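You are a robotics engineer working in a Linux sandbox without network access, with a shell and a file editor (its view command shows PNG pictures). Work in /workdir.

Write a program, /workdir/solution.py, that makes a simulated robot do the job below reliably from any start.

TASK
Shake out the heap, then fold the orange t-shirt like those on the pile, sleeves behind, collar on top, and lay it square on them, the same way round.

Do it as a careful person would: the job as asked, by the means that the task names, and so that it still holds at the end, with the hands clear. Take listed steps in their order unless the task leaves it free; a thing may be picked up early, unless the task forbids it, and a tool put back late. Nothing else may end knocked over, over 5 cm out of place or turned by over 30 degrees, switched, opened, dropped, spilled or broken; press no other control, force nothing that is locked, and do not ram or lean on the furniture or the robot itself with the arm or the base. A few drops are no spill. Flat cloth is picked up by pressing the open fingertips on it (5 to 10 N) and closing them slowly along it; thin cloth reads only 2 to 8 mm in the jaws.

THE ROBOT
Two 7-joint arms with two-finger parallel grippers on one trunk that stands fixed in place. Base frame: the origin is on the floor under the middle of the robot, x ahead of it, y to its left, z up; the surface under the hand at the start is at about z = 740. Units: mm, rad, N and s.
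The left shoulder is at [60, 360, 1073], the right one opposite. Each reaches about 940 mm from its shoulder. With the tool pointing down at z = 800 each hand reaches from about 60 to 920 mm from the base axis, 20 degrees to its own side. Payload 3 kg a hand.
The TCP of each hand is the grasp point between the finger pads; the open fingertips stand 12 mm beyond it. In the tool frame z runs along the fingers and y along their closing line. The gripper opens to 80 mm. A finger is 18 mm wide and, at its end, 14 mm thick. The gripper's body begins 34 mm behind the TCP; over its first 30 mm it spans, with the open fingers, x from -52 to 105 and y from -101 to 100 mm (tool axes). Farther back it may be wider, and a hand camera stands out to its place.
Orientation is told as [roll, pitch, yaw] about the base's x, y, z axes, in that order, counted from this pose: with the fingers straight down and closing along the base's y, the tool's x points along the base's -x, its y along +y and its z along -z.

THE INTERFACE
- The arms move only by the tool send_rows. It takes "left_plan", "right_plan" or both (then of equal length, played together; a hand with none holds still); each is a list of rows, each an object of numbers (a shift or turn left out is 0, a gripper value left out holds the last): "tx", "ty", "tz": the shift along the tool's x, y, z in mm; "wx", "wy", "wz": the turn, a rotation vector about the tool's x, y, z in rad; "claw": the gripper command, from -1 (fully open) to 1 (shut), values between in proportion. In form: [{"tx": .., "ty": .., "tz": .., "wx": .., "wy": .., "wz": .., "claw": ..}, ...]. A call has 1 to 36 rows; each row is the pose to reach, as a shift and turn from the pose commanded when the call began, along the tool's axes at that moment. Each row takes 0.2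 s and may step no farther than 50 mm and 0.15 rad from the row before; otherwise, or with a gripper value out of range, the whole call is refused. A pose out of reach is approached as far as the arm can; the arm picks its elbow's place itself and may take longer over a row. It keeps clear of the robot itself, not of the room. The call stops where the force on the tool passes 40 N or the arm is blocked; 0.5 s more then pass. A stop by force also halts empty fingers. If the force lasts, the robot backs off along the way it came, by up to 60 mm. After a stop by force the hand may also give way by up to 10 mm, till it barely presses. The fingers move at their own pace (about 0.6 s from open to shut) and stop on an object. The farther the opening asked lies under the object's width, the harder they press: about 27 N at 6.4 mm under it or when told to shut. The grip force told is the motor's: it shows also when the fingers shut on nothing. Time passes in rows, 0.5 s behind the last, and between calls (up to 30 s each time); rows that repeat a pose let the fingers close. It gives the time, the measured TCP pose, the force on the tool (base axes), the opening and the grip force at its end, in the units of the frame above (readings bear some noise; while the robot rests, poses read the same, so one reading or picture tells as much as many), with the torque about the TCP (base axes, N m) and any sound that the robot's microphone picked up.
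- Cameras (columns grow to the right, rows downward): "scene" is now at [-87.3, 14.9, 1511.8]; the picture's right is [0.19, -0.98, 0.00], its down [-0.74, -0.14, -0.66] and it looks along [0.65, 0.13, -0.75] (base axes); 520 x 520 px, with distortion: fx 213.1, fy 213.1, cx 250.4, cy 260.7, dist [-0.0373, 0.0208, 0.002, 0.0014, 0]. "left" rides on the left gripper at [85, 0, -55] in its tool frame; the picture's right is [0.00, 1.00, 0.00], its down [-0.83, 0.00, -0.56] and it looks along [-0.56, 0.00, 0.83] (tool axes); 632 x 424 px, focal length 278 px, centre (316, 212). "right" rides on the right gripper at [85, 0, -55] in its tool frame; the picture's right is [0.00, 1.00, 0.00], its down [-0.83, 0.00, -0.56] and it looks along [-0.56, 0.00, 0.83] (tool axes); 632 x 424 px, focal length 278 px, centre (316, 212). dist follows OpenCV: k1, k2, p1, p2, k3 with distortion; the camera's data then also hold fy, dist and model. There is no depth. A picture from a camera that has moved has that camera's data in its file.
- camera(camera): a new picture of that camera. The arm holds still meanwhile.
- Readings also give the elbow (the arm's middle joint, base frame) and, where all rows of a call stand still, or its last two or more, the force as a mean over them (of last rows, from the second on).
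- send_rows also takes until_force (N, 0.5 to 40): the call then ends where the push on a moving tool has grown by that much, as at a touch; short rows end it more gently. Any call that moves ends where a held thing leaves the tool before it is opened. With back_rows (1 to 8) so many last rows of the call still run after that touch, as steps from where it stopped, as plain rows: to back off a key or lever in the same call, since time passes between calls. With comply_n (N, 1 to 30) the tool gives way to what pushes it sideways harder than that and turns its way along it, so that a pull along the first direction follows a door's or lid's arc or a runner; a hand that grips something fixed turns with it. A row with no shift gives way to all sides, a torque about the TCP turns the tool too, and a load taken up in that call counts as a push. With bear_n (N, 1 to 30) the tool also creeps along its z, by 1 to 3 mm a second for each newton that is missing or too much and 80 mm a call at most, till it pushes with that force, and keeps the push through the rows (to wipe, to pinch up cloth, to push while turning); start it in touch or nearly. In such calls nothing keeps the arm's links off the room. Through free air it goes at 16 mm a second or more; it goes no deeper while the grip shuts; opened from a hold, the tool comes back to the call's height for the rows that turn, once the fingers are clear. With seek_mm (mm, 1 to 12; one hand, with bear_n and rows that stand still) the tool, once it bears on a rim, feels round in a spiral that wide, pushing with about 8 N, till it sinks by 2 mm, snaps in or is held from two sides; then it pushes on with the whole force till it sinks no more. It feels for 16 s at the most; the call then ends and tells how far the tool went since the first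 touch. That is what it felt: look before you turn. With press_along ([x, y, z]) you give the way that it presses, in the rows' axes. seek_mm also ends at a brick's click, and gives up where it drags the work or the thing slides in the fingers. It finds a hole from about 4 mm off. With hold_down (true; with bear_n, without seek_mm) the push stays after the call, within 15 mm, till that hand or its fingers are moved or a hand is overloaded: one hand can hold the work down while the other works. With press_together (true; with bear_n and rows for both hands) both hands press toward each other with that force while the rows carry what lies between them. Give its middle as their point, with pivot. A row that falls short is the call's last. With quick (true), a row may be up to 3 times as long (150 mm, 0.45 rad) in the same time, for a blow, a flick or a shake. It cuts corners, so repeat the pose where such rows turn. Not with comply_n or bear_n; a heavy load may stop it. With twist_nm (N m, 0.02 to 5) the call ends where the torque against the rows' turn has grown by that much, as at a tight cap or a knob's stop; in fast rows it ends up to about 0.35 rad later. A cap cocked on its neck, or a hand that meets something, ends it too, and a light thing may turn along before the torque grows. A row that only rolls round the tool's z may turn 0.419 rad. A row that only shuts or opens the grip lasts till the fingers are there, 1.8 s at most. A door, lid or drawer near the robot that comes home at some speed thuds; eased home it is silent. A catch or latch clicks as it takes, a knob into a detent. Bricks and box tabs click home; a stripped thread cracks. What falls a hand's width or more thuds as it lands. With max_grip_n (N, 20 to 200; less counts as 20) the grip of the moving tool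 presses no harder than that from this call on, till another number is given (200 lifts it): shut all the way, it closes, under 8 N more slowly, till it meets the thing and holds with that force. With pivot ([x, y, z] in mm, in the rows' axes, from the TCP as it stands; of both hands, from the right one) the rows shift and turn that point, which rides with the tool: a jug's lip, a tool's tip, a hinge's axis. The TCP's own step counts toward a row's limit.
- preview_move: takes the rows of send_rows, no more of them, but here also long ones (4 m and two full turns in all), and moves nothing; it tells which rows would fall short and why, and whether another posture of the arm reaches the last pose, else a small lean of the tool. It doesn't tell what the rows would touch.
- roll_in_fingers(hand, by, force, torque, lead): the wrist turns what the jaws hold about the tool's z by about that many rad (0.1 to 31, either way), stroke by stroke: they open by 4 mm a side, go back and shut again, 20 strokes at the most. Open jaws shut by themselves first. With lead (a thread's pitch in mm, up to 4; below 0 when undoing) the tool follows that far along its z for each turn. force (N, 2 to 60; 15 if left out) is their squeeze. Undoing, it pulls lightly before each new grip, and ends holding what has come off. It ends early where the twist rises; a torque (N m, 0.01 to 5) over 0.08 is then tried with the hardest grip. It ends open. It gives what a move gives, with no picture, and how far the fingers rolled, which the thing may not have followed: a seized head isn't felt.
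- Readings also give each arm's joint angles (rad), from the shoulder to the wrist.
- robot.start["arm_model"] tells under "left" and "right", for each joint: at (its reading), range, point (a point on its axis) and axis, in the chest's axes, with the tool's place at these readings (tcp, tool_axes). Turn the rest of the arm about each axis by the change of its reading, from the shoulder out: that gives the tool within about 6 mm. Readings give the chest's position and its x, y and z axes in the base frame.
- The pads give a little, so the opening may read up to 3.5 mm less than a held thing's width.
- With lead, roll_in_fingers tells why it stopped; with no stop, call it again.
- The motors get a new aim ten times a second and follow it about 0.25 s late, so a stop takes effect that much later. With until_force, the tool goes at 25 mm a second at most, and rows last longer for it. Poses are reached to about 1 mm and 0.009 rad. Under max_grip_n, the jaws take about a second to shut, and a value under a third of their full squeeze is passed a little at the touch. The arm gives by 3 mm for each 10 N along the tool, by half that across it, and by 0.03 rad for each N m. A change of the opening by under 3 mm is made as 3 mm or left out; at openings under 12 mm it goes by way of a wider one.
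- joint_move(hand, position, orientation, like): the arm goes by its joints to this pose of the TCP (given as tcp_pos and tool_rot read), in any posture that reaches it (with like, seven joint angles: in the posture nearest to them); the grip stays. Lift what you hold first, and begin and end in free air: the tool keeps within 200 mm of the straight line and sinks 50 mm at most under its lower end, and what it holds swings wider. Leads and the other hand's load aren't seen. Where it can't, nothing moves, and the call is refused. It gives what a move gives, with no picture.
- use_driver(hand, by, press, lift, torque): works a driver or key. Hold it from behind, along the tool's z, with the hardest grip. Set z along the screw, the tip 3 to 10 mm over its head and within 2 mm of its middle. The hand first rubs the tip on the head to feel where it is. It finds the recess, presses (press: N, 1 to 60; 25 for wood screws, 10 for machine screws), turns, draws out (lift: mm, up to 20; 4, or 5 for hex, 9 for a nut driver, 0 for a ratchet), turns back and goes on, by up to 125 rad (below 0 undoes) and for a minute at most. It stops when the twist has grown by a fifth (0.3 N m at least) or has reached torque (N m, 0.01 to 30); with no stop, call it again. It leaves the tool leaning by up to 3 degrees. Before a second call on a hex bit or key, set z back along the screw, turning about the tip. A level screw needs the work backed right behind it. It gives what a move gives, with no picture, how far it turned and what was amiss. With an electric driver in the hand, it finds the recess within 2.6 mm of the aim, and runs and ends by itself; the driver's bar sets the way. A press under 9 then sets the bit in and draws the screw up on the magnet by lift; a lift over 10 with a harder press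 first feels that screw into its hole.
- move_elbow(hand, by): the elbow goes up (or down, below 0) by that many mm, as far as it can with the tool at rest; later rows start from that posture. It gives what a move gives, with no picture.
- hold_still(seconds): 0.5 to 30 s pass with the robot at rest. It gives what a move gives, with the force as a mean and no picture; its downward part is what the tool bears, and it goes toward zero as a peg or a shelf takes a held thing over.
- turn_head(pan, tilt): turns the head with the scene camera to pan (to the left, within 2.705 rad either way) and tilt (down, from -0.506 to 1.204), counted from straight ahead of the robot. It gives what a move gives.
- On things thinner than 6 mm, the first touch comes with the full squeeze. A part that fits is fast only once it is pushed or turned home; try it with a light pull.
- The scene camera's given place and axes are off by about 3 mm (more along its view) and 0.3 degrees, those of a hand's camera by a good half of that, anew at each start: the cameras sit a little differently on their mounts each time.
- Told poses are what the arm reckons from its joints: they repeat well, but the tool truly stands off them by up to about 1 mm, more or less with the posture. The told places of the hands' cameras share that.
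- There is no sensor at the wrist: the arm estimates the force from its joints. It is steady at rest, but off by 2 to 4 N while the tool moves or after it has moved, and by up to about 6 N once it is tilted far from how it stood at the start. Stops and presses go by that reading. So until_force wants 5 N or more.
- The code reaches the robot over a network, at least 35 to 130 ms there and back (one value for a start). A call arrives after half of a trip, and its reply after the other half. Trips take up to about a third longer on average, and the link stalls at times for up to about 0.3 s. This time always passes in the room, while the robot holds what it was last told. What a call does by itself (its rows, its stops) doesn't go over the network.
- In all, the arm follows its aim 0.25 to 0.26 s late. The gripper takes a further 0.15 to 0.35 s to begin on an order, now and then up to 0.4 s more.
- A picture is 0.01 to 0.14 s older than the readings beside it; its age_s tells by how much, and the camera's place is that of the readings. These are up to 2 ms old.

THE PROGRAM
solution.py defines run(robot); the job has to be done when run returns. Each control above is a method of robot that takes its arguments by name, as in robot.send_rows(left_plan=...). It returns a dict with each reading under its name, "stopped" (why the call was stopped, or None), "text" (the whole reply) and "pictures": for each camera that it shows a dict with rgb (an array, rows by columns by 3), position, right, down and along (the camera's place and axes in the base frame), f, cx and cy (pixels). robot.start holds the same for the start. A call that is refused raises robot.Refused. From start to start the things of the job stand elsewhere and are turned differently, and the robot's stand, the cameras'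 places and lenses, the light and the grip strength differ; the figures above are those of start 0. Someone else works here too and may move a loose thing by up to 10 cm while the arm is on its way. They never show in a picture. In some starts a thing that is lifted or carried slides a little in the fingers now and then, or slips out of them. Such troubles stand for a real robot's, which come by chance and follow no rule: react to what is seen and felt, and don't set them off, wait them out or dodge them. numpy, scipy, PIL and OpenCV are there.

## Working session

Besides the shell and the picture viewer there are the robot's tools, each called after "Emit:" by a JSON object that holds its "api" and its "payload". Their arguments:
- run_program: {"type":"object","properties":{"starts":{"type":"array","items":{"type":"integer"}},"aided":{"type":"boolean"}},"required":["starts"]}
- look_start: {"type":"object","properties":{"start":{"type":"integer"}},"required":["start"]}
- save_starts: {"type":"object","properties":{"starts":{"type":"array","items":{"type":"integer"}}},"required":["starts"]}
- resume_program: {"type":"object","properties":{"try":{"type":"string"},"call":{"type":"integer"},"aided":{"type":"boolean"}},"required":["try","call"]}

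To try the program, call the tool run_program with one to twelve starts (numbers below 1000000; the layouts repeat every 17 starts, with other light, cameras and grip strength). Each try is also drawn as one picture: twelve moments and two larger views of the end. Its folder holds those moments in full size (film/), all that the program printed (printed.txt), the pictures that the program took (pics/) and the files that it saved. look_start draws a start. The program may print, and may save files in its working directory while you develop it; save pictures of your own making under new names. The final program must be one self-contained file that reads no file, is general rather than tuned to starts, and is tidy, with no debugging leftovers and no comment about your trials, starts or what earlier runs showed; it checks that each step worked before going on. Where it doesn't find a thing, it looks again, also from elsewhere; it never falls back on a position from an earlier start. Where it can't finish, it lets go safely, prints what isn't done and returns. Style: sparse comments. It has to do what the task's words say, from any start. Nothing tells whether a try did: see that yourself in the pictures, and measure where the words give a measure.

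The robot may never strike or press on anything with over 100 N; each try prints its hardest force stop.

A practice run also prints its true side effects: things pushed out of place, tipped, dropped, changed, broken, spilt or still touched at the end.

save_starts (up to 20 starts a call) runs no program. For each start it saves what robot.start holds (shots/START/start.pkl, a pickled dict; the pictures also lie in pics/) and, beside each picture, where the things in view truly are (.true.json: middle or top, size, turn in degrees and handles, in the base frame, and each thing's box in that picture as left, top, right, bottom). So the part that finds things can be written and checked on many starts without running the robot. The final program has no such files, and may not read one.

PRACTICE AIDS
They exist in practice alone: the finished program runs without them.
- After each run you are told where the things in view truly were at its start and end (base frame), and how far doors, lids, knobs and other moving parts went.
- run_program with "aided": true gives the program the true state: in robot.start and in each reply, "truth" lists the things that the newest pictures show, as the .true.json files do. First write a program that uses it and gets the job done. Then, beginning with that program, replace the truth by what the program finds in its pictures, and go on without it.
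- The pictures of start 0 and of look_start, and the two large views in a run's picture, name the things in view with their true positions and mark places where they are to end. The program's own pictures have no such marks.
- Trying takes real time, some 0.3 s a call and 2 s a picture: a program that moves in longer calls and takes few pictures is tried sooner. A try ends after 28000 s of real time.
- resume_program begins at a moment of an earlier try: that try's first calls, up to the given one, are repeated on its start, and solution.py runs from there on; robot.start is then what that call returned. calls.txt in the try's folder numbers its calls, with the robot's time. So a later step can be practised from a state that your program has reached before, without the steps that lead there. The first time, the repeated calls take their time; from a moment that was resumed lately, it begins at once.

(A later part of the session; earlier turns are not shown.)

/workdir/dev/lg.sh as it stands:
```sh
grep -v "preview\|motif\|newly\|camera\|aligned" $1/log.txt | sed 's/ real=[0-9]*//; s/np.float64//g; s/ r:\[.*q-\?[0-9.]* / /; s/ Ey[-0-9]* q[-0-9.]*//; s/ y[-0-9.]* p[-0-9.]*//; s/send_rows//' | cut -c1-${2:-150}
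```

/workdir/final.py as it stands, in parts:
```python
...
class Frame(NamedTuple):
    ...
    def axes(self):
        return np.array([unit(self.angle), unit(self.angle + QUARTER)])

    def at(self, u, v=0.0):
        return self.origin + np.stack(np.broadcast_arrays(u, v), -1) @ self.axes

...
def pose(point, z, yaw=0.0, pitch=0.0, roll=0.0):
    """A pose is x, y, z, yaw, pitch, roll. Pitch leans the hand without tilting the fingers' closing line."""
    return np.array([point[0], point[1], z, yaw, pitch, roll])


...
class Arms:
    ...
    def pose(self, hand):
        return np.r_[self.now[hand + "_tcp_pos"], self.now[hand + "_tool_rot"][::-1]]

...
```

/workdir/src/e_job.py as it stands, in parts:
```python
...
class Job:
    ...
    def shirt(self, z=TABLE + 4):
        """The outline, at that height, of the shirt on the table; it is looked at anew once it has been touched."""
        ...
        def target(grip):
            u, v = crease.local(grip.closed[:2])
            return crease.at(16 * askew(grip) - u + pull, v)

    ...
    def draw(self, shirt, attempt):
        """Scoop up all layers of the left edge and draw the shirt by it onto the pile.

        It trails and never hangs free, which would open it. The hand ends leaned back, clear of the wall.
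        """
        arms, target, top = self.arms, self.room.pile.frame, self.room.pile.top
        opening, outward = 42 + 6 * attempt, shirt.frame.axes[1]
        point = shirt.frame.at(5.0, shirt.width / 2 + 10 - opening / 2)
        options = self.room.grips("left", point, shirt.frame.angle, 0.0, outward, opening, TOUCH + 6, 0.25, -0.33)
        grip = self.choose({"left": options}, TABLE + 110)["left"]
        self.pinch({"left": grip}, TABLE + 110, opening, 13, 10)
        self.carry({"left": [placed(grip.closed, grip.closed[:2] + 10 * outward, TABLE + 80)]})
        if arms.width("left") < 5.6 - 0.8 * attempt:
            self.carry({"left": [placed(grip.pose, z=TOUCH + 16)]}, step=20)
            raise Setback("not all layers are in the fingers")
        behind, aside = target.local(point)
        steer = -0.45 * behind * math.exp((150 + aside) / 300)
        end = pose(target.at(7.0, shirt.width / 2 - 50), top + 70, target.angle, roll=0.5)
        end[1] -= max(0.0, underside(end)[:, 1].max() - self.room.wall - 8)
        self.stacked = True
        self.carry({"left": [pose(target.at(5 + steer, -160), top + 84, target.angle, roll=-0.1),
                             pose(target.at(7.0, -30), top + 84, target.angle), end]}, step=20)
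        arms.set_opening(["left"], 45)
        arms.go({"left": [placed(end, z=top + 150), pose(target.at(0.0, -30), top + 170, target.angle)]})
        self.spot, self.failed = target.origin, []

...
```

```bash
cd /workdir; sed -n 330,420p src/e_job.py; cat dev/one.py dev/cap.py; cat mk.sh; cat dev/ends.py
```

```text
                and all(self.hem_grips(frame, (-18, -18), (66, -66)).values()))

    def take_up(self, points, opening, hover):
        """Pinch two points, one for each hand, and hang the shirt from them high over the table."""
        line = wrap(heading(points["left"] - points["right"]) - QUARTER)
        start, span = (points["left"] + points["right"]) / 2, min(np.linalg.norm(points["left"] - points["right"]), 480)
        air, _ = self.airing_places()

        def holding(grips, frame, u, z, gap):
            twist = {hand: np.clip(grips[hand].pose[3] - line + SIDE[hand] * QUARTER, -0.3, 0.3) for hand in HANDS}
            return {hand: pose(frame.at(u, SIDE[hand] * gap / 2), TABLE + z,
                               frame.angle - SIDE[hand] * QUARTER + twist[hand]) for hand in HANDS}

        def lifting(grips):
            frames = [(Frame(start + s * (air.origin - start), line + t * (air.angle - line)), z)
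                      for s, t, z in ((0.3, 0.5, 190), (0.7, 1, 320), (1, 1, 515))]
            return by_hand([{hand: placed(grips[hand].pose, z=TABLE + 70) for hand in HANDS}]
                           + [holding(grips, frame, 0, z, span) for frame, z in frames])

        options = {hand: self.room.grips(hand, points[hand], line - SIDE[hand] * QUARTER) for hand in HANDS}
        chosen = self.choose(options, hover, lifting)
        self.pinch(chosen, hover, opening)
        self.carry(lifting(chosen))
        return functools.partial(holding, chosen), air, span

    def shake(self, both, air, gap, wanted):
        """Draw the hands apart, no farther than the cloth allows, and shake; return their gap."""
        arms = self.arms
        if wanted > gap + 6:
            taut = arms.go(by_hand([both(air, 0, 515, wanted)]), step=3, until_force=5)
            gap = np.linalg.norm((arms.pose("left") - arms.pose("right"))[:2]) - (16 if taut else 0)
            self.check_hold(HANDS)
        swings = [both(air, 40 * s, 515 + 50 * s, gap) for s in (0, 1, -1, 1, -1, 0, 0)]
        arms.play({hand: [leaned(hand, p) for p in way] for hand, way in by_hand(swings).items()}, quick=True)
        self.check_hold(HANDS)
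        return gap

    def spread_by_tips(self, shape):
        pairs = [np.array(pair) for pair in itertools.combinations(shape.tips, 2) if math.dist(*pair) > 190]
        for pair in sorted(pairs, key=self.promise, reverse=True)[:12]:
            with contextlib.suppress(OutOfReach):
                return self.spread_loosely(shared(self.behind(shape, pair)))
        raise OutOfReach("no two tips of the shirt are in reach")

    def spread_by_shoulders(self, shape):
        near = shape.tips[shape.tips[:, 0] < shape.centre[0]]
        tips = [max(near, key=lambda tip: SIDE[hand] * tip[1] - 0.45 * tip[0]) for hand in HANDS]
        self.spread_loosely(shared(self.behind(shape, tips)))

    def behind(self, shape, tips):
        """Points to pinch: a little inside the tips, and clear of the table's edge."""
        return [np.maximum(shape.inset(tip, 25), (self.room.edge + 22, -np.inf)) for tip in tips]

    def promise(self, tips):
        """True corners of the shirt lie far apart, and they hung low when it was last held up."""
        hung = 0.0
        if len(self.last_held) == 2:
            first, second = self.last_held
            hung = np.abs(Frame(first, heading(second - first)).local(tips)[:, 1]).sum()
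        misses = sum(math.dist(tip, old[:2]) < 80 for tip in tips for old in self.failed)
        return math.dist(*tips) + 0.45 * hung - 170 * self.held_before(tips).all() - 60 * misses

    def turn_over(self, shape, hem):
        """Lay the shirt sideways; when it is next taken by the hem, it comes down on its other face."""
        for side in (1, -1) if hem.origin[1] < 60 else (-1, 1):
            own = HANDS[side < 0]
            sleeve = hem.at(-320, side * (shape.sides(hem, [-320])[side][0] - 25))
            with contextlib.suppress(OutOfReach):
                return self.spread_loosely({own: shape.corners(hem, 25)[int(side < 0)], other(own): sleeve})
        raise OutOfReach("neither side of the shirt is in reach")

    def spread_loosely(self, points):
        """Hang the cloth from two points and lay it out, its free end away from the robot."""
        both, air, gap = self.take_up(points, 45, TABLE + 150)
        gap = self.shake(both, air, gap, 410)
        _, frame = self.airing_places()
        narrow = min(gap, 380)
        self.arms.go(by_hand([both(frame, 70, 360, gap), both(frame, 70, 290, gap),
                              both(frame, -190, 90, (gap + narrow) / 2), both(frame, -280, 55, narrow)]))
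        self.spot = frame.at(-150)
        self.release(HANDS, 40)

    def spread_by_hem(self, shape, hem):
        """Hang the shirt from the corners of its hem and draw it out flat, collar near and hem far."""
        frame = self.room.layout()
        both, air, gap = self.take_up(shared(shape.corners(hem, HEM_INSET)), 35, TABLE + 130)
        gap = self.shake(both, air, gap + 3, BODY - 2 * HEM_INSET)
        self.carry(by_hand([both(frame, -480, 470, gap)]))
        self.arms.go(by_hand([both(frame, -450, 390, gap), both(frame, -94, 60, gap), both(frame, -22, 25, gap)]))
        self.spot = frame.at(-205)
        self.release(HANDS, 40)

LIMIT[0] = 400
def main(robot):
    job = Job(robot)
    try:
        job.survey()
        while True:
            try:
                frame = job.fold_in_half(job.fold_sides(job.shake_out()))
                break
            except Setback as why:
                print("starting over:", why); job.let_go()
        LIMIT[0] += 60
        job.stack(frame, 0); print('done')
    except Setback as why:
        print('setback', why)

LIMIT[0] = 640
#!/bin/bash
cd /workdir; cat src/a_head.py src/b_vision.py src/c_arms.py src/d_plan.py src/e_job.py > final.py
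cat final.py src/z_dbg.py "$@" > solution.py; python3 -m py_compile solution.py && python3 -m pyflakes final.py 2>/dev/null; wc -l final.py
import sys,re,json,numpy as np
sys.path.insert(0,'/workdir'); import final as F
for run in sys.argv[1:]:
    L=open(run+'/log.txt').read().replace('np.float64','').split('\n'); pile=sh=None; pos=[]
    for k,l in enumerate(L):
        v=[float(x) for x in re.findall(r'-?\d+\.?\d*',l)]
        if l.startswith('== measure_pile') and v: pile=F.Frame(np.array(v[:2]),v[2])
        if l.startswith('== folded'): sh=v
        if l.startswith('== print_on') and not pos: mot=v
        if l.startswith('>> draw'): pos=[]; drawing=True
        m=re.search(r' l:(\[.*?\]) y(\S+) p\S+ w(\S+)',l)
        if m and sh and float(m[3])<14: pos.append((json.loads(m[1]),float(m[3])))
        if l.startswith('== on_pile'):
            S=F.Frame(np.array(sh[:2]),sh[2]); g=[p for p in pos if p[0][2]<770][-1]; t=json.loads(l[l.index("'true', ")+8:-1])
            t=t[0] if t else None
            print(run[5:],'lay',int(run.split('start')[-1])%17,'shirt in pile',np.round(pile.local(S.origin)),'ang %.2f'%(S.angle-pile.angle),'w',sh[3],'grip',np.round(S.local(np.array(g[0][:2]))),g[1],pos[-1][1],'end',np.round(pile.local(np.array(pos[-1][0][:2]))),pos[-1][0][2],'centre',t and t[5][:2],'neck',t and t[4][:2],v[:2]); pos=[]
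```

```bash
cd /workdir; python3 dev/ends.py runs/045_*; cat dev/sum.sh; cat src/z_dbg.py
```

```text
045_start239 lay 1 shirt in pile [  67. -459.] ang 0.03 w 175.0 grip [ 6. 54.] 6.2 5.3 end [ 8. 37.] 852 centre [-10, -4] neck [113, 1] [4.0, 10.0]
045_start240 lay 2 shirt in pile [ -11. -325.] ang -0.08 w 170.0 grip [ 7. 51.] 8.0 7.3 end [ 9. 36.] 852 centre [-5, 4] neck [114, 6] [5.0, 5.0]
045_start242 lay 4 shirt in pile [-131. -380.] ang -0.10 w 171.0 grip [ 6. 52.] 7.5 7.2 end [ 8. 35.] 856 centre [1, 6] neck [113, 7] [7.0, 14.0]
045_start243 lay 5 shirt in pile [ -73. -535.] ang -0.20 w 173.0 grip [ 6. 53.] 9.0 8.0 end [ 7. 37.] 852 centre [-8, 5] neck [109, -23] [3.0, 12.0]
045_start244 lay 6 shirt in pile [  -9. -318.] ang 0.02 w 174.0 grip [ 6. 52.] 8.4 7.3 end [ 7. 37.] 851 centre [-3, 5] neck [112, 12] [2.0, 12.0]
045_start245 lay 7 shirt in pile [ -12. -321.] ang -0.18 w 169.0 grip [ 7. 51.] 8.5 7.9 end [ 7. 35.] 848 centre [-10, 2] neck [105, 12] [3.0, 6.0]
045_start246 lay 8 shirt in pile [ -91. -368.] ang -0.09 w 179.0 grip [ 7. 56.] 8.3 6.2 end [ 7. 41.] 853 centre [-5, -18] neck [119, 2] [4.0, 42.0]
045_start247 lay 9 shirt in pile [-110. -481.] ang 0.00 w 171.0 grip [ 7. 50.] 7.6 6.6 end [ 6. 36.] 852 centre [-3, -5] neck [105, 0] [3.0, 12.0]
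045_start248 lay 10 shirt in pile [ -72. -366.] ang -0.03 w 177.0 grip [ 7. 49.] 6.6 5.1 end [ 5. 38.] 855 centre [-4, -59] neck [103, -3] [9.0, 98.0]
045_start252 lay 14 shirt in pile [ -12. -351.] ang -0.01 w 178.0 grip [ 7. 56.] 7.6 6.9 end [ 7. 39.] 855 centre [1, 6] neck [119, 12] [7.0, 11.0]
045_start253 lay 15 shirt in pile [   0. -322.] ang -0.04 w 177.0 grip [ 6. 54.] 8.3 6.1 end [ 8. 38.] 853 centre [-11, -8] neck [109, -11] [2.0, 14.0]
045_start254 lay 16 shirt in pile [  28. -321.] ang 0.28 w 172.0 grip [ 6. 54.] 8.6 7.4 end [ 8. 37.] 851 centre [-2, 10] neck [114, 19] [5.0, 11.0]
#!/bin/bash
# short view of a log: sum.sh folder [from] [to]
grep -v "camera scene\|newly_cov\|== layout\|every row is in reach" $1/log.txt | awk '/send_rows|move_elbow|joint_move/ { if ($0 !~ /stopped|short|reach/) next } {print}' | sed -e 's/real=[0-9]* //' -e 's/send_rows//' -e 's/np.float64//g' -e 's/; the commanded.*//' -e 's/, /,/g' | cut -c1-${W:-260} | sed -n "${2:-1},${3:-999}p"


# ==== DEV ====
import time, pickle
T0 = time.time()
def _r(v): return [round(float(x)) for x in v]
def _truth(a, name='orange t-shirt'):
    tr = a.now.get('truth')
    if isinstance(tr, dict): tr = tr.get('things')
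    return [t for t in tr or [] if t['name'] == name]
LOG = open('log.txt', 'w')
def log(*a):
    print(*a, file=LOG, flush=True)
_print = print
def print(*a, **k):
    _print(*a, **k); k.get('file') or log('PRINT', *a)
N = [0]
_call = Arms.call
LIMIT = [420]
class Enough(BaseException): pass
_run = run
def run(robot):
    try: main(robot)
    except Enough: print('dev: time is up')
main = _run
def call(self, control, **kw):
    if self.now['clock'] - self.robot.start['clock'] > LIMIT[0]: raise Enough
    r = _call(self, control, **kw); N[0] += 1; n = self.now
    if control == 'camera':
        t = _truth(self)
        log(N[0], 'camera', kw['camera'], *(('own', [_r(c) for c in t[0]['own_corners']], 'neck', _r(t[0]['neck']), 'open', t[0]['lies_open'], 'top', t[0]['top_z']) if t else ()))
    else:
        log(N[0], control, {k: v for k, v in kw.items() if 'plan' not in k and k not in ('like','position','orientation')} or '', f"t={n['clock']} real={time.time()-T0:.0f}",
            *(f"{h[0]}:{_r(n[h+'_tcp_pos'])} y{n[h+'_tool_rot'][2]:.2f} p{n[h+'_tool_rot'][1]:.2f} w{n[h+'_width']} g{n[h+'_grip_force']:.0f} Fz{n[h+'_ft_force'][2]:.0f} Ey{n[h+'_elbow'][1]:.0f} q{n[h+'_joint angles'][2]:.1f}" for h in HANDS),
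            r['stopped'] or '', *[t for t in r['text'].split('\n') if 'short' in t or 'heard' in t or 'ound' in t[:20]])
    return r
Arms.call = call
_fits = Arms.fits
def fits(self, ways):
    rows = self.plans({hand: [leaned(hand, p) for p in way] for hand, way in ways.items()})
    t = self.robot.preview_move(**rows)['text']
    log('   preview', {h[0]: np.round(w[2][3:5], 2).tolist() for h, w in ways.items()}, t[:200].replace('\n', ' | '))
    return 'fall short' not in t
Arms.fits = fits
def _wrap(owner, name, show=None):
    f = getattr(owner, name)
    def g(*a, **k):
        if show is None: log('>>', name)
        r = f(*a, **k)
        if show: log('==', name, show(r, *a, **k))
        return r
    setattr(owner, name, g)
for _n in 'survey shake_out spread_by_tips spread_by_shoulders spread_by_hem turn_over fetch fetch_from_pile turn_face_up draw press fold_sides fold_in_half stack let_go trail'.split(): _wrap(Job, _n)
_fr = lambda f: (_r(f.origin), round(f.angle, 3))
_wrap(Room, 'layout', lambda r, s: (_fr(r), 'edge', s.edge, 'wall', s.wall))
_wrap(Job, 'measure_pile', lambda r, *a: r and (_fr(r.frame), _r(r[1:])))
_wrap(Job, 'lies_ready', lambda r, *a: r)
_wrap(Shape, 'hems', lambda r, *a: (len(r), [_fr(h) for h in r[:3]]))
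_wrap(Shape, 'aligned', lambda r, s, *a, **k: (_fr(r), 'ends', _r(s.ends(r)), {q: np.nan_to_num(v).round().astype(int).tolist() for q, v in s.sides(r, np.linspace(-25, -405, 20)).items()}))
_wrap(Job, 'choose', lambda r, s, *a: {h: (_r(g.pose[:2]), np.round(g.pose[3:5], 2).tolist(), round(float(s.room.clearance(g.pose)))) for h, g in r.items()})
_nc = newly_covered
def newly_covered(a, b):
    r = _nc(a, b); log('== newly_covered', r); return r

_nearest = nearest
def nearest(frames, point, limit):
    r = _nearest(frames, point, limit); log('== motif', r and (_r(r.origin - point), round(r.angle, 3)), len(frames)); return r
_wrap(Room, 'landing', lambda r, s: (_fr(r), _r(s.pile.frame.local(r.origin))))
_wrap(Job, 'folded', lambda r, *a: (_fr(r.frame), _r(r[1:3])))
_wrap(Job, 'print_on', lambda r, *a: (_fr(r[0]), int(r[1])))
_wrap(Job, 'on_pile', lambda r, s, *a: ('offset, overhang', _r(r), 'pile', [_r(t['centre']) for t in _truth(s.arms, 'folded orange t-shirt')],
      'true', [[_r(s.room.pile.frame.local(np.array(c[:2]))) + [round(c[2])] for c in t['own_corners'] + [t['neck'], t['centre']]] + [t['top_z']] for t in _truth(s.arms)]))
```

```bash
cd /workdir; for r in runs/045_*; do echo $r; awk '/>> draw/{f=1} />> press/{f=0} f' $r/log.txt | grep send_rows | sed -e 's/real=[0-9]* //' -e 's/ r:.*q[-0-9.]*//' | cut -c1-150 | sed -n 6,20p; done; bash dev/lg.sh runs/047*
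```

```text
runs/045_start239
133 send_rows {'bear_n': 10.4} t=253.8 l:[497, 92, 760] y-0.28 p0.00 w29.1 g0 Fz8 Ey269 q0.2 
134 send_rows {'bear_n': 10.4, 'max_grip_n': 60} t=256.4 l:[492, 73, 760] y-0.28 p0.00 w6.2 g19 Fz8 Ey261 q0.2 
135 send_rows {'bear_n': 10.4} t=257.6 l:[492, 73, 759] y-0.28 p0.00 w6.2 g19 Fz10 Ey262 q0.2 
136 send_rows  t=259.1 l:[493, 86, 816] y-0.28 p0.00 w5.6 g30 Fz0 Ey282 q0.2 
137 send_rows  t=264.6 l:[567, 513, 852] y-0.31 p0.00 w5.3 g30 Fz2 Ey329 q-0.7 
138 send_rows  t=265.8 l:[567, 514, 852] y-0.31 p0.00 w45.3 g0 Fz3 Ey329 q-0.7 
139 send_rows  t=267.6 l:[538, 451, 951] y-0.31 p0.00 w45.3 g0 Fz2 Ey376 q-0.6 
runs/045_start240
137 send_rows {'bear_n': 13} t=253.4 l:[717, 9, 760] y-0.06 p-0.01 w8.0 g22 Fz13 Ey262 q0.2 
138 send_rows  t=254.6 l:[714, 24, 812] y-0.06 p0.00 w7.3 g20 Fz-1 Ey275 q0.3 
139 send_rows  t=258.6 l:[720, 320, 852] y0.01 p0.00 w7.3 g20 Fz0 Ey283 q-0.2 
140 send_rows  t=259.8 l:[720, 320, 850] y0.01 p0.00 w45.1 g0 Fz1 Ey283 q-0.2 
141 send_rows  t=261.7 l:[712, 254, 953] y0.02 p0.00 w45.1 g0 Fz1 Ey321 q-0.0 
runs/045_start242
141 send_rows {'bear_n': 13} t=265.2 l:[743, 14, 760] y0.14 p0.00 w7.5 g29 Fz12 Ey247 q0.1 
142 send_rows  t=266.2 l:[738, 28, 814] y0.14 p0.00 w7.5 g28 Fz1 Ey258 q0.1 
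143 send_rows  t=271.4 l:[780, 398, 856] y0.24 p-0.00 w7.2 g28 Fz1 Ey301 q-0.3 
144 send_rows  t=272.6 l:[780, 398, 855] y0.24 p-0.00 w45.3 g0 Fz1 Ey301 q-0.3 
145 send_rows  t=274.4 l:[788, 334, 953] y0.23 p0.00 w45.3 g0 Fz1 Ey334 q-0.1 
runs/045_start243
132 send_rows {'bear_n': 13} t=241.2 l:[694, 121, 760] y0.15 p-0.00 w9.0 g27 Fz12 Ey286 q0.1 
133 send_rows  t=242.2 l:[689, 136, 814] y0.15 p0.00 w8.6 g27 Fz-0 Ey294 q0.1 
134 send_rows  t=248.3 l:[573, 632, 852] y0.36 p0.00 w8.0 g27 Fz-1 Ey358 q-0.6 
135 send_rows  t=249.5 l:[574, 632, 851] y0.36 p0.00 w45.1 g0 Fz-1 Ey357 q-0.6 
136 send_rows  t=251.4 l:[589, 567, 951] y0.35 p-0.00 w45.1 g0 Fz0 Ey384 q-0.5 
runs/045_start244
139 send_rows {'bear_n': 13} t=241.5 l:[661, 163, 759] y0.03 p-0.00 w8.4 g15 Fz12 Ey305 q0.1 
140 send_rows  t=242.6 l:[659, 178, 814] y0.03 p0.00 w7.3 g12 Fz1 Ey312 q0.1 
141 send_rows  t=246.8 l:[671, 466, 851] y-0.00 p0.00 w7.3 g12 Fz1 Ey303 q-0.5 
142 send_rows  t=247.9 l:[671, 466, 851] y-0.00 p0.00 w45.1 g0 Fz1 Ey303 q-0.5 
143 send_rows  t=249.7 l:[665, 399, 952] y0.01 p0.00 w45.1 g0 Fz-1 Ey344 q-0.3 
runs/045_start245
141 send_rows {'bear_n': 10.4} t=235.1 l:[534, 104, 761] y0.12 p0.00 w32.2 g0 Fz10 Ey280 q0.3 
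142 send_rows {'bear_n': 10.4, 'max_grip_n': 60} t=237.6 l:[537, 86, 762] y0.12 p0.00 w8.5 g21 Fz7 Ey275 q0.3 
143 send_rows {'bear_n': 10.4} t=238.7 l:[538, 85, 762] y0.12 p-0.01 w8.5 g21 Fz10 Ey274 q0.3 
144 send_rows  t=239.7 l:[532, 99, 816] y0.12 p0.01 w7.9 g20 Fz-0 Ey287 q0.2 
145 send_rows  t=243.6 l:[448, 378, 848] y0.31 p-0.00 w7.9 g20 Fz-3 Ey340 q-0.3 
146 send_rows  t=244.8 l:[448, 377, 848] y0.31 p-0.00 w44.9 g0 Fz-2 Ey340 q-0.3 
147 send_rows  t=246.7 l:[461, 314, 948] y0.30 p0.00 w44.9 g0 Fz-0 Ey386 q-0.4 
runs/045_start246
138 send_rows {'bear_n': 13} t=248.3 l:[734, 6, 760] y0.17 p-0.00 w8.3 g14 Fz10 Ey245 q0.2 
139 send_rows  t=249.4 l:[728, 20, 814] y0.17 p0.00 w6.7 g10 Fz1 Ey258 q0.2 
140 send_rows  t=254.2 l:[726, 370, 853] y0.27 p0.00 w6.2 g8 Fz-0 Ey290 q-0.3 
141 send_rows  t=255.3 l:[725, 369, 853] y0.27 p0.00 w45.1 g0 Fz-0 Ey289 q-0.3 
142 send_rows  t=257.2 l:[737, 300, 952] y0.26 p0.00 w45.1 g0 Fz2 Ey324 q-0.1 
runs/045_start247
174 send_rows {'bear_n': 13} t=326.0 l:[743, 23, 759] y0.10 p-0.00 w7.6 g14 Fz12 Ey259 q0.2 
175 send_rows  t=326.9 l:[737, 40, 811] y0.09 p0.00 w6.6 g11 Fz-1 Ey271 q0.2 
176 send_rows  t=332.8 l:[807, 498, 852] y0.10 p-0.00 w6.6 g11 Fz-2 Ey349 q-0.3 
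177 send_rows  t=334.0 l:[807, 498, 852] y0.10 p0.00 w44.6 g0 Fz-1 Ey349 q-0.3 
178 send_rows  t=335.7 l:[807, 433, 953] y0.09 p0.01 w44.6 g0 Fz-1 Ey379 q-0.1 
runs/045_start248
141 send_rows {'bear_n': 13} t=259.4 l:[731, 21, 759] y0.27 p-0.00 w7.5 g10 Fz13 Ey247 q0.1 
142 send_rows  t=260.8 l:[724, 33, 814] y0.27 p0.01 w4.8 g22 Fz-2 Ey257 q0.1 
143 send_rows  t=262.4 l:[725, 42, 771] y0.26 p0.00 w4.8 g22 Fz-1 Ey260 q0.1 
144 send_rows  t=263.8 l:[725, 42, 771] y0.26 p0.00 w44.7 g0 Fz-2 Ey260 q0.1 
145 send_rows  t=265.4 l:[724, 43, 970] y0.26 p0.00 w44.7 g0 Fz-1 Ey279 q0.1 
146 send_rows  t=266.2 l:[725, 43, 970] y0.26 p0.00 w44.7 g0 Fz-1 Ey279 q0.1 
147 send_rows  t=267.6 l:[725, 43, 970] y0.26 p0.00 w79.8 g0 Fz-1 Ey279 q0.1 
148 send_rows  t=270.8 l:[479, 299, 1060] y0.00 p0.00 w79.8 g0 Fz-1 Ey364 q0.0 
149 send_rows  t=272.8 l:[736, 344, 1062] y0.00 p0.30 w79.8 g0 Fz-3 Ey351 q-0.1 
151 send_rows  t=275.6 l:[640, -33, 1200] y0.00 p0.05 w79.8 g0 Fz-1 Ey226 q0.1 
154 send_rows  t=278.4 l:[721, 45, 850] y0.23 p0.00 w47.7 g0 Fz-1 Ey269 q0.1 
156 send_rows  t=279.7 l:[722, 46, 796] y0.24 p0.00 w47.7 g0 Fz-0 Ey264 q0.1 
157 send_rows {'until_force': 15} t=281.5 l:[722, 46, 766] y0.24 p-0.00 w48.0 g0 Fz-2 Ey261 q0.1 
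158 send_rows {'bear_n': 13} t=282.6 l:[723, 45, 763] y0.25 p-0.00 w48.0 g0 Fz13 Ey258 q0.1 
159 send_rows {'bear_n': 13, 'max_grip_n': 60} t=283.8 l:[724, 42, 761] y0.24 p0.00 w31.2 g0 Fz-1 Ey256 q0.1 stopped in row 3 (left hand): the force o
runs/045_start252
132 send_rows {'bear_n': 13} t=247.2 l:[668, 213, 760] y-0.00 p0.00 w7.6 g17 Fz11 Ey319 q0.1 
133 send_rows  t=248.2 l:[665, 225, 813] y-0.01 p0.00 w7.1 g16 Fz-1 Ey327 q0.1 
134 send_rows  t=252.5 l:[676, 547, 855] y0.02 p-0.00 w6.9 g15 Fz-2 Ey323 q-0.6 
135 send_rows  t=253.8 l:[675, 547, 854] y0.01 p-0.00 w44.9 g0 Fz-1 Ey323 q-0.6 
136 send_rows  t=255.8 l:[668, 478, 955] y0.01 p0.00 w44.9 g0 Fz-0 Ey360 q-0.4 
runs/045_start253
139 send_rows {'bear_n': 13} t=245.3 l:[735, 67, 759] y-0.33 p-0.01 w8.3 g16 Fz12 Ey277 q0.2 
140 send_rows  t=246.4 l:[736, 81, 812] y-0.32 p0.01 w6.4 g11 Fz-1 Ey287 q0.2 
141 send_rows  t=250.4 l:[821, 361, 853] y-0.29 p0.00 w6.1 g10 Fz-0 Ey291 q-0.3 
142 send_rows  t=251.5 l:[821, 360, 853] y-0.29 p0.00 w45.1 g0 Fz0 Ey291 q-0.3 
143 send_rows  t=253.3 l:[794, 298, 951] y-0.28 p-0.00 w45.1 g0 Fz-0 Ey328 q-0.1 
runs/045_start254
136 send_rows {'bear_n': 13} t=246.3 l:[524, 104, 762] y-0.27 p-0.00 w8.6 g22 Fz12 Ey276 q0.2 
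137 send_rows  t=247.2 l:[524, 117, 814] y-0.27 p0.00 w7.8 g20 Fz-0 Ey289 q0.1 
138 send_rows  t=251.2 l:[675, 369, 851] y-0.56 p-0.00 w7.4 g19 Fz0 Ey275 q-0.6 
139 send_rows  t=252.4 l:[675, 368, 850] y-0.56 p-0.00 w44.5 g0 Fz-0 Ey274 q-0.6 
140 send_rows  t=254.2 l:[633, 316, 951] y-0.56 p0.00 w44.5 g0 Fz1 Ey325 q-0.3 
>> 42 -0.2 13
1   t=244.3 l:[623, -36, 1206] w79.8 g0 Fz-0 
== folded (([739, -31], 0.266), [170, 209])
4   t=247.2 l:[724, 42, 850] w41.7 g0 Fz-0 
6   t=248.6 l:[723, 42, 795] w41.7 g0 Fz0 
7  {'until_force': 15} t=250.4 l:[724, 42, 767] w41.7 g0 Fz-1 
8  {'bear_n': 13} t=251.6 l:[726, 40, 759] w42.6 g1 Fz16 
9  {'bear_n': 13, 'max_grip_n': 60} t=254.2 l:[732, 21, 760] w7.5 g10 Fz12 
10  {'bear_n': 13} t=255.4 l:[732, 20, 760] w7.5 g10 Fz12 
11   t=257.9 l:[733, 21, 764] w11.4 g0 Fz1 
12   t=260.0 l:[733, 21, 765] w4.8 g23 Fz1 
13   t=261.2 l:[724, 32, 809] w4.5 g23 Fz1 
15   t=262.2 l:[724, 42, 771] w4.5 g23 Fz-1 
16   t=263.4 l:[723, 42, 771] w44.7 g0 Fz-1 
17   t=264.9 l:[724, 42, 940] w44.7 g0 Fz-3 
>> 56 -0.17 13
18   t=267.1 l:[643, -34, 1201] w79.5 g0 Fz-1 
== folded (([736, -29], 0.247), [177, 214])
21   t=270.0 l:[725, 41, 851] w55.5 g0 Fz-1 
23   t=271.2 l:[723, 41, 795] w55.5 g0 Fz-1 
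24  {'until_force': 15} t=273.0 l:[724, 40, 767] w55.8 g0 Fz-2 
25  {'bear_n': 13} t=274.2 l:[725, 39, 759] w56.1 g1 Fz14 
26  {'bear_n': 13, 'max_grip_n': 60} t=276.8 l:[733, 12, 761] w7.2 g20 Fz12 
27  {'bear_n': 13} t=278.0 l:[733, 13, 761] w7.2 g20 Fz14 
28   t=281.4 l:[734, 13, 764] w11.1 g1 Fz1 
29   t=282.4 l:[734, 13, 764] w6.3 g23 Fz1 
30   t=283.4 l:[725, 23, 808] w6.3 g23 Fz-3 
32   t=284.7 l:[724, 41, 772] w6.3 g23 Fz1 
33   t=285.9 l:[724, 41, 771] w45.3 g0 Fz1 
34   t=287.3 l:[724, 42, 940] w45.3 g0 Fz-2 
>> 56 -0.33 13
35   t=289.4 l:[638, -26, 1201] w80.1 g0 Fz-1 
== folded (([731, -16], 0.172), [177, 213])
38   t=292.1 l:[725, 52, 851] w56.1 g0 Fz-1 
40   t=293.6 l:[724, 54, 796] w56.1 g0 Fz-1 
41  {'until_force': 15} t=295.4 l:[724, 54, 765] w55.8 g0 Fz-1 
42  {'bear_n': 13} t=296.6 l:[725, 54, 765] w56.4 g0 Fz12 
43  {'bear_n': 13, 'max_grip_n': 60} t=299.6 l:[730, 24, 759] w7.5 g21 Fz8 
44  {'bear_n': 13} t=300.8 l:[731, 23, 758] w7.5 g21 Fz12 
45   t=303.1 l:[732, 22, 760] w11.7 g1 Fz2 
46   t=304.9 l:[731, 23, 760] w7.2 g13 Fz1 
47   t=306.0 l:[725, 38, 811] w7.2 g13 Fz-2 
49   t=307.3 l:[724, 54, 771] w7.2 g13 Fz-2 
50   t=308.5 l:[724, 54, 771] w45.3 g0 Fz-2 
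51   t=309.9 l:[724, 54, 940] w45.3 g0 Fz-1 
```

```bash
cd /workdir; cp -r src src_045; python3 - <<'E'
p='src/e_job.py'; s=open(p).read()
s=s.replace("opening, outward = 42 + 6 * attempt, shirt.frame.axes[1]","opening, outward = 54 + 3 * attempt, shirt.frame.axes[1]")
s=s.replace("TOUCH + 6, 0.25, -0.33)","TOUCH + 7, 0.25, -0.3)")
s=s.replace("""< 5.6 - 0.8 * attempt:""","""< 5.6 - 0.4 * attempt:""")
s=s.replace("end = pose(target.at(7.0, shirt.width / 2 - 50), top + 70, target.angle, roll=0.5)","end = pose(target.at(7.0, shirt.width / 2 - opening - 7), top + 70, target.angle, roll=0.5)")
open(p,'w').write(s)
E
./mk.sh dev/one.py
```

```text
1305 final.py
```

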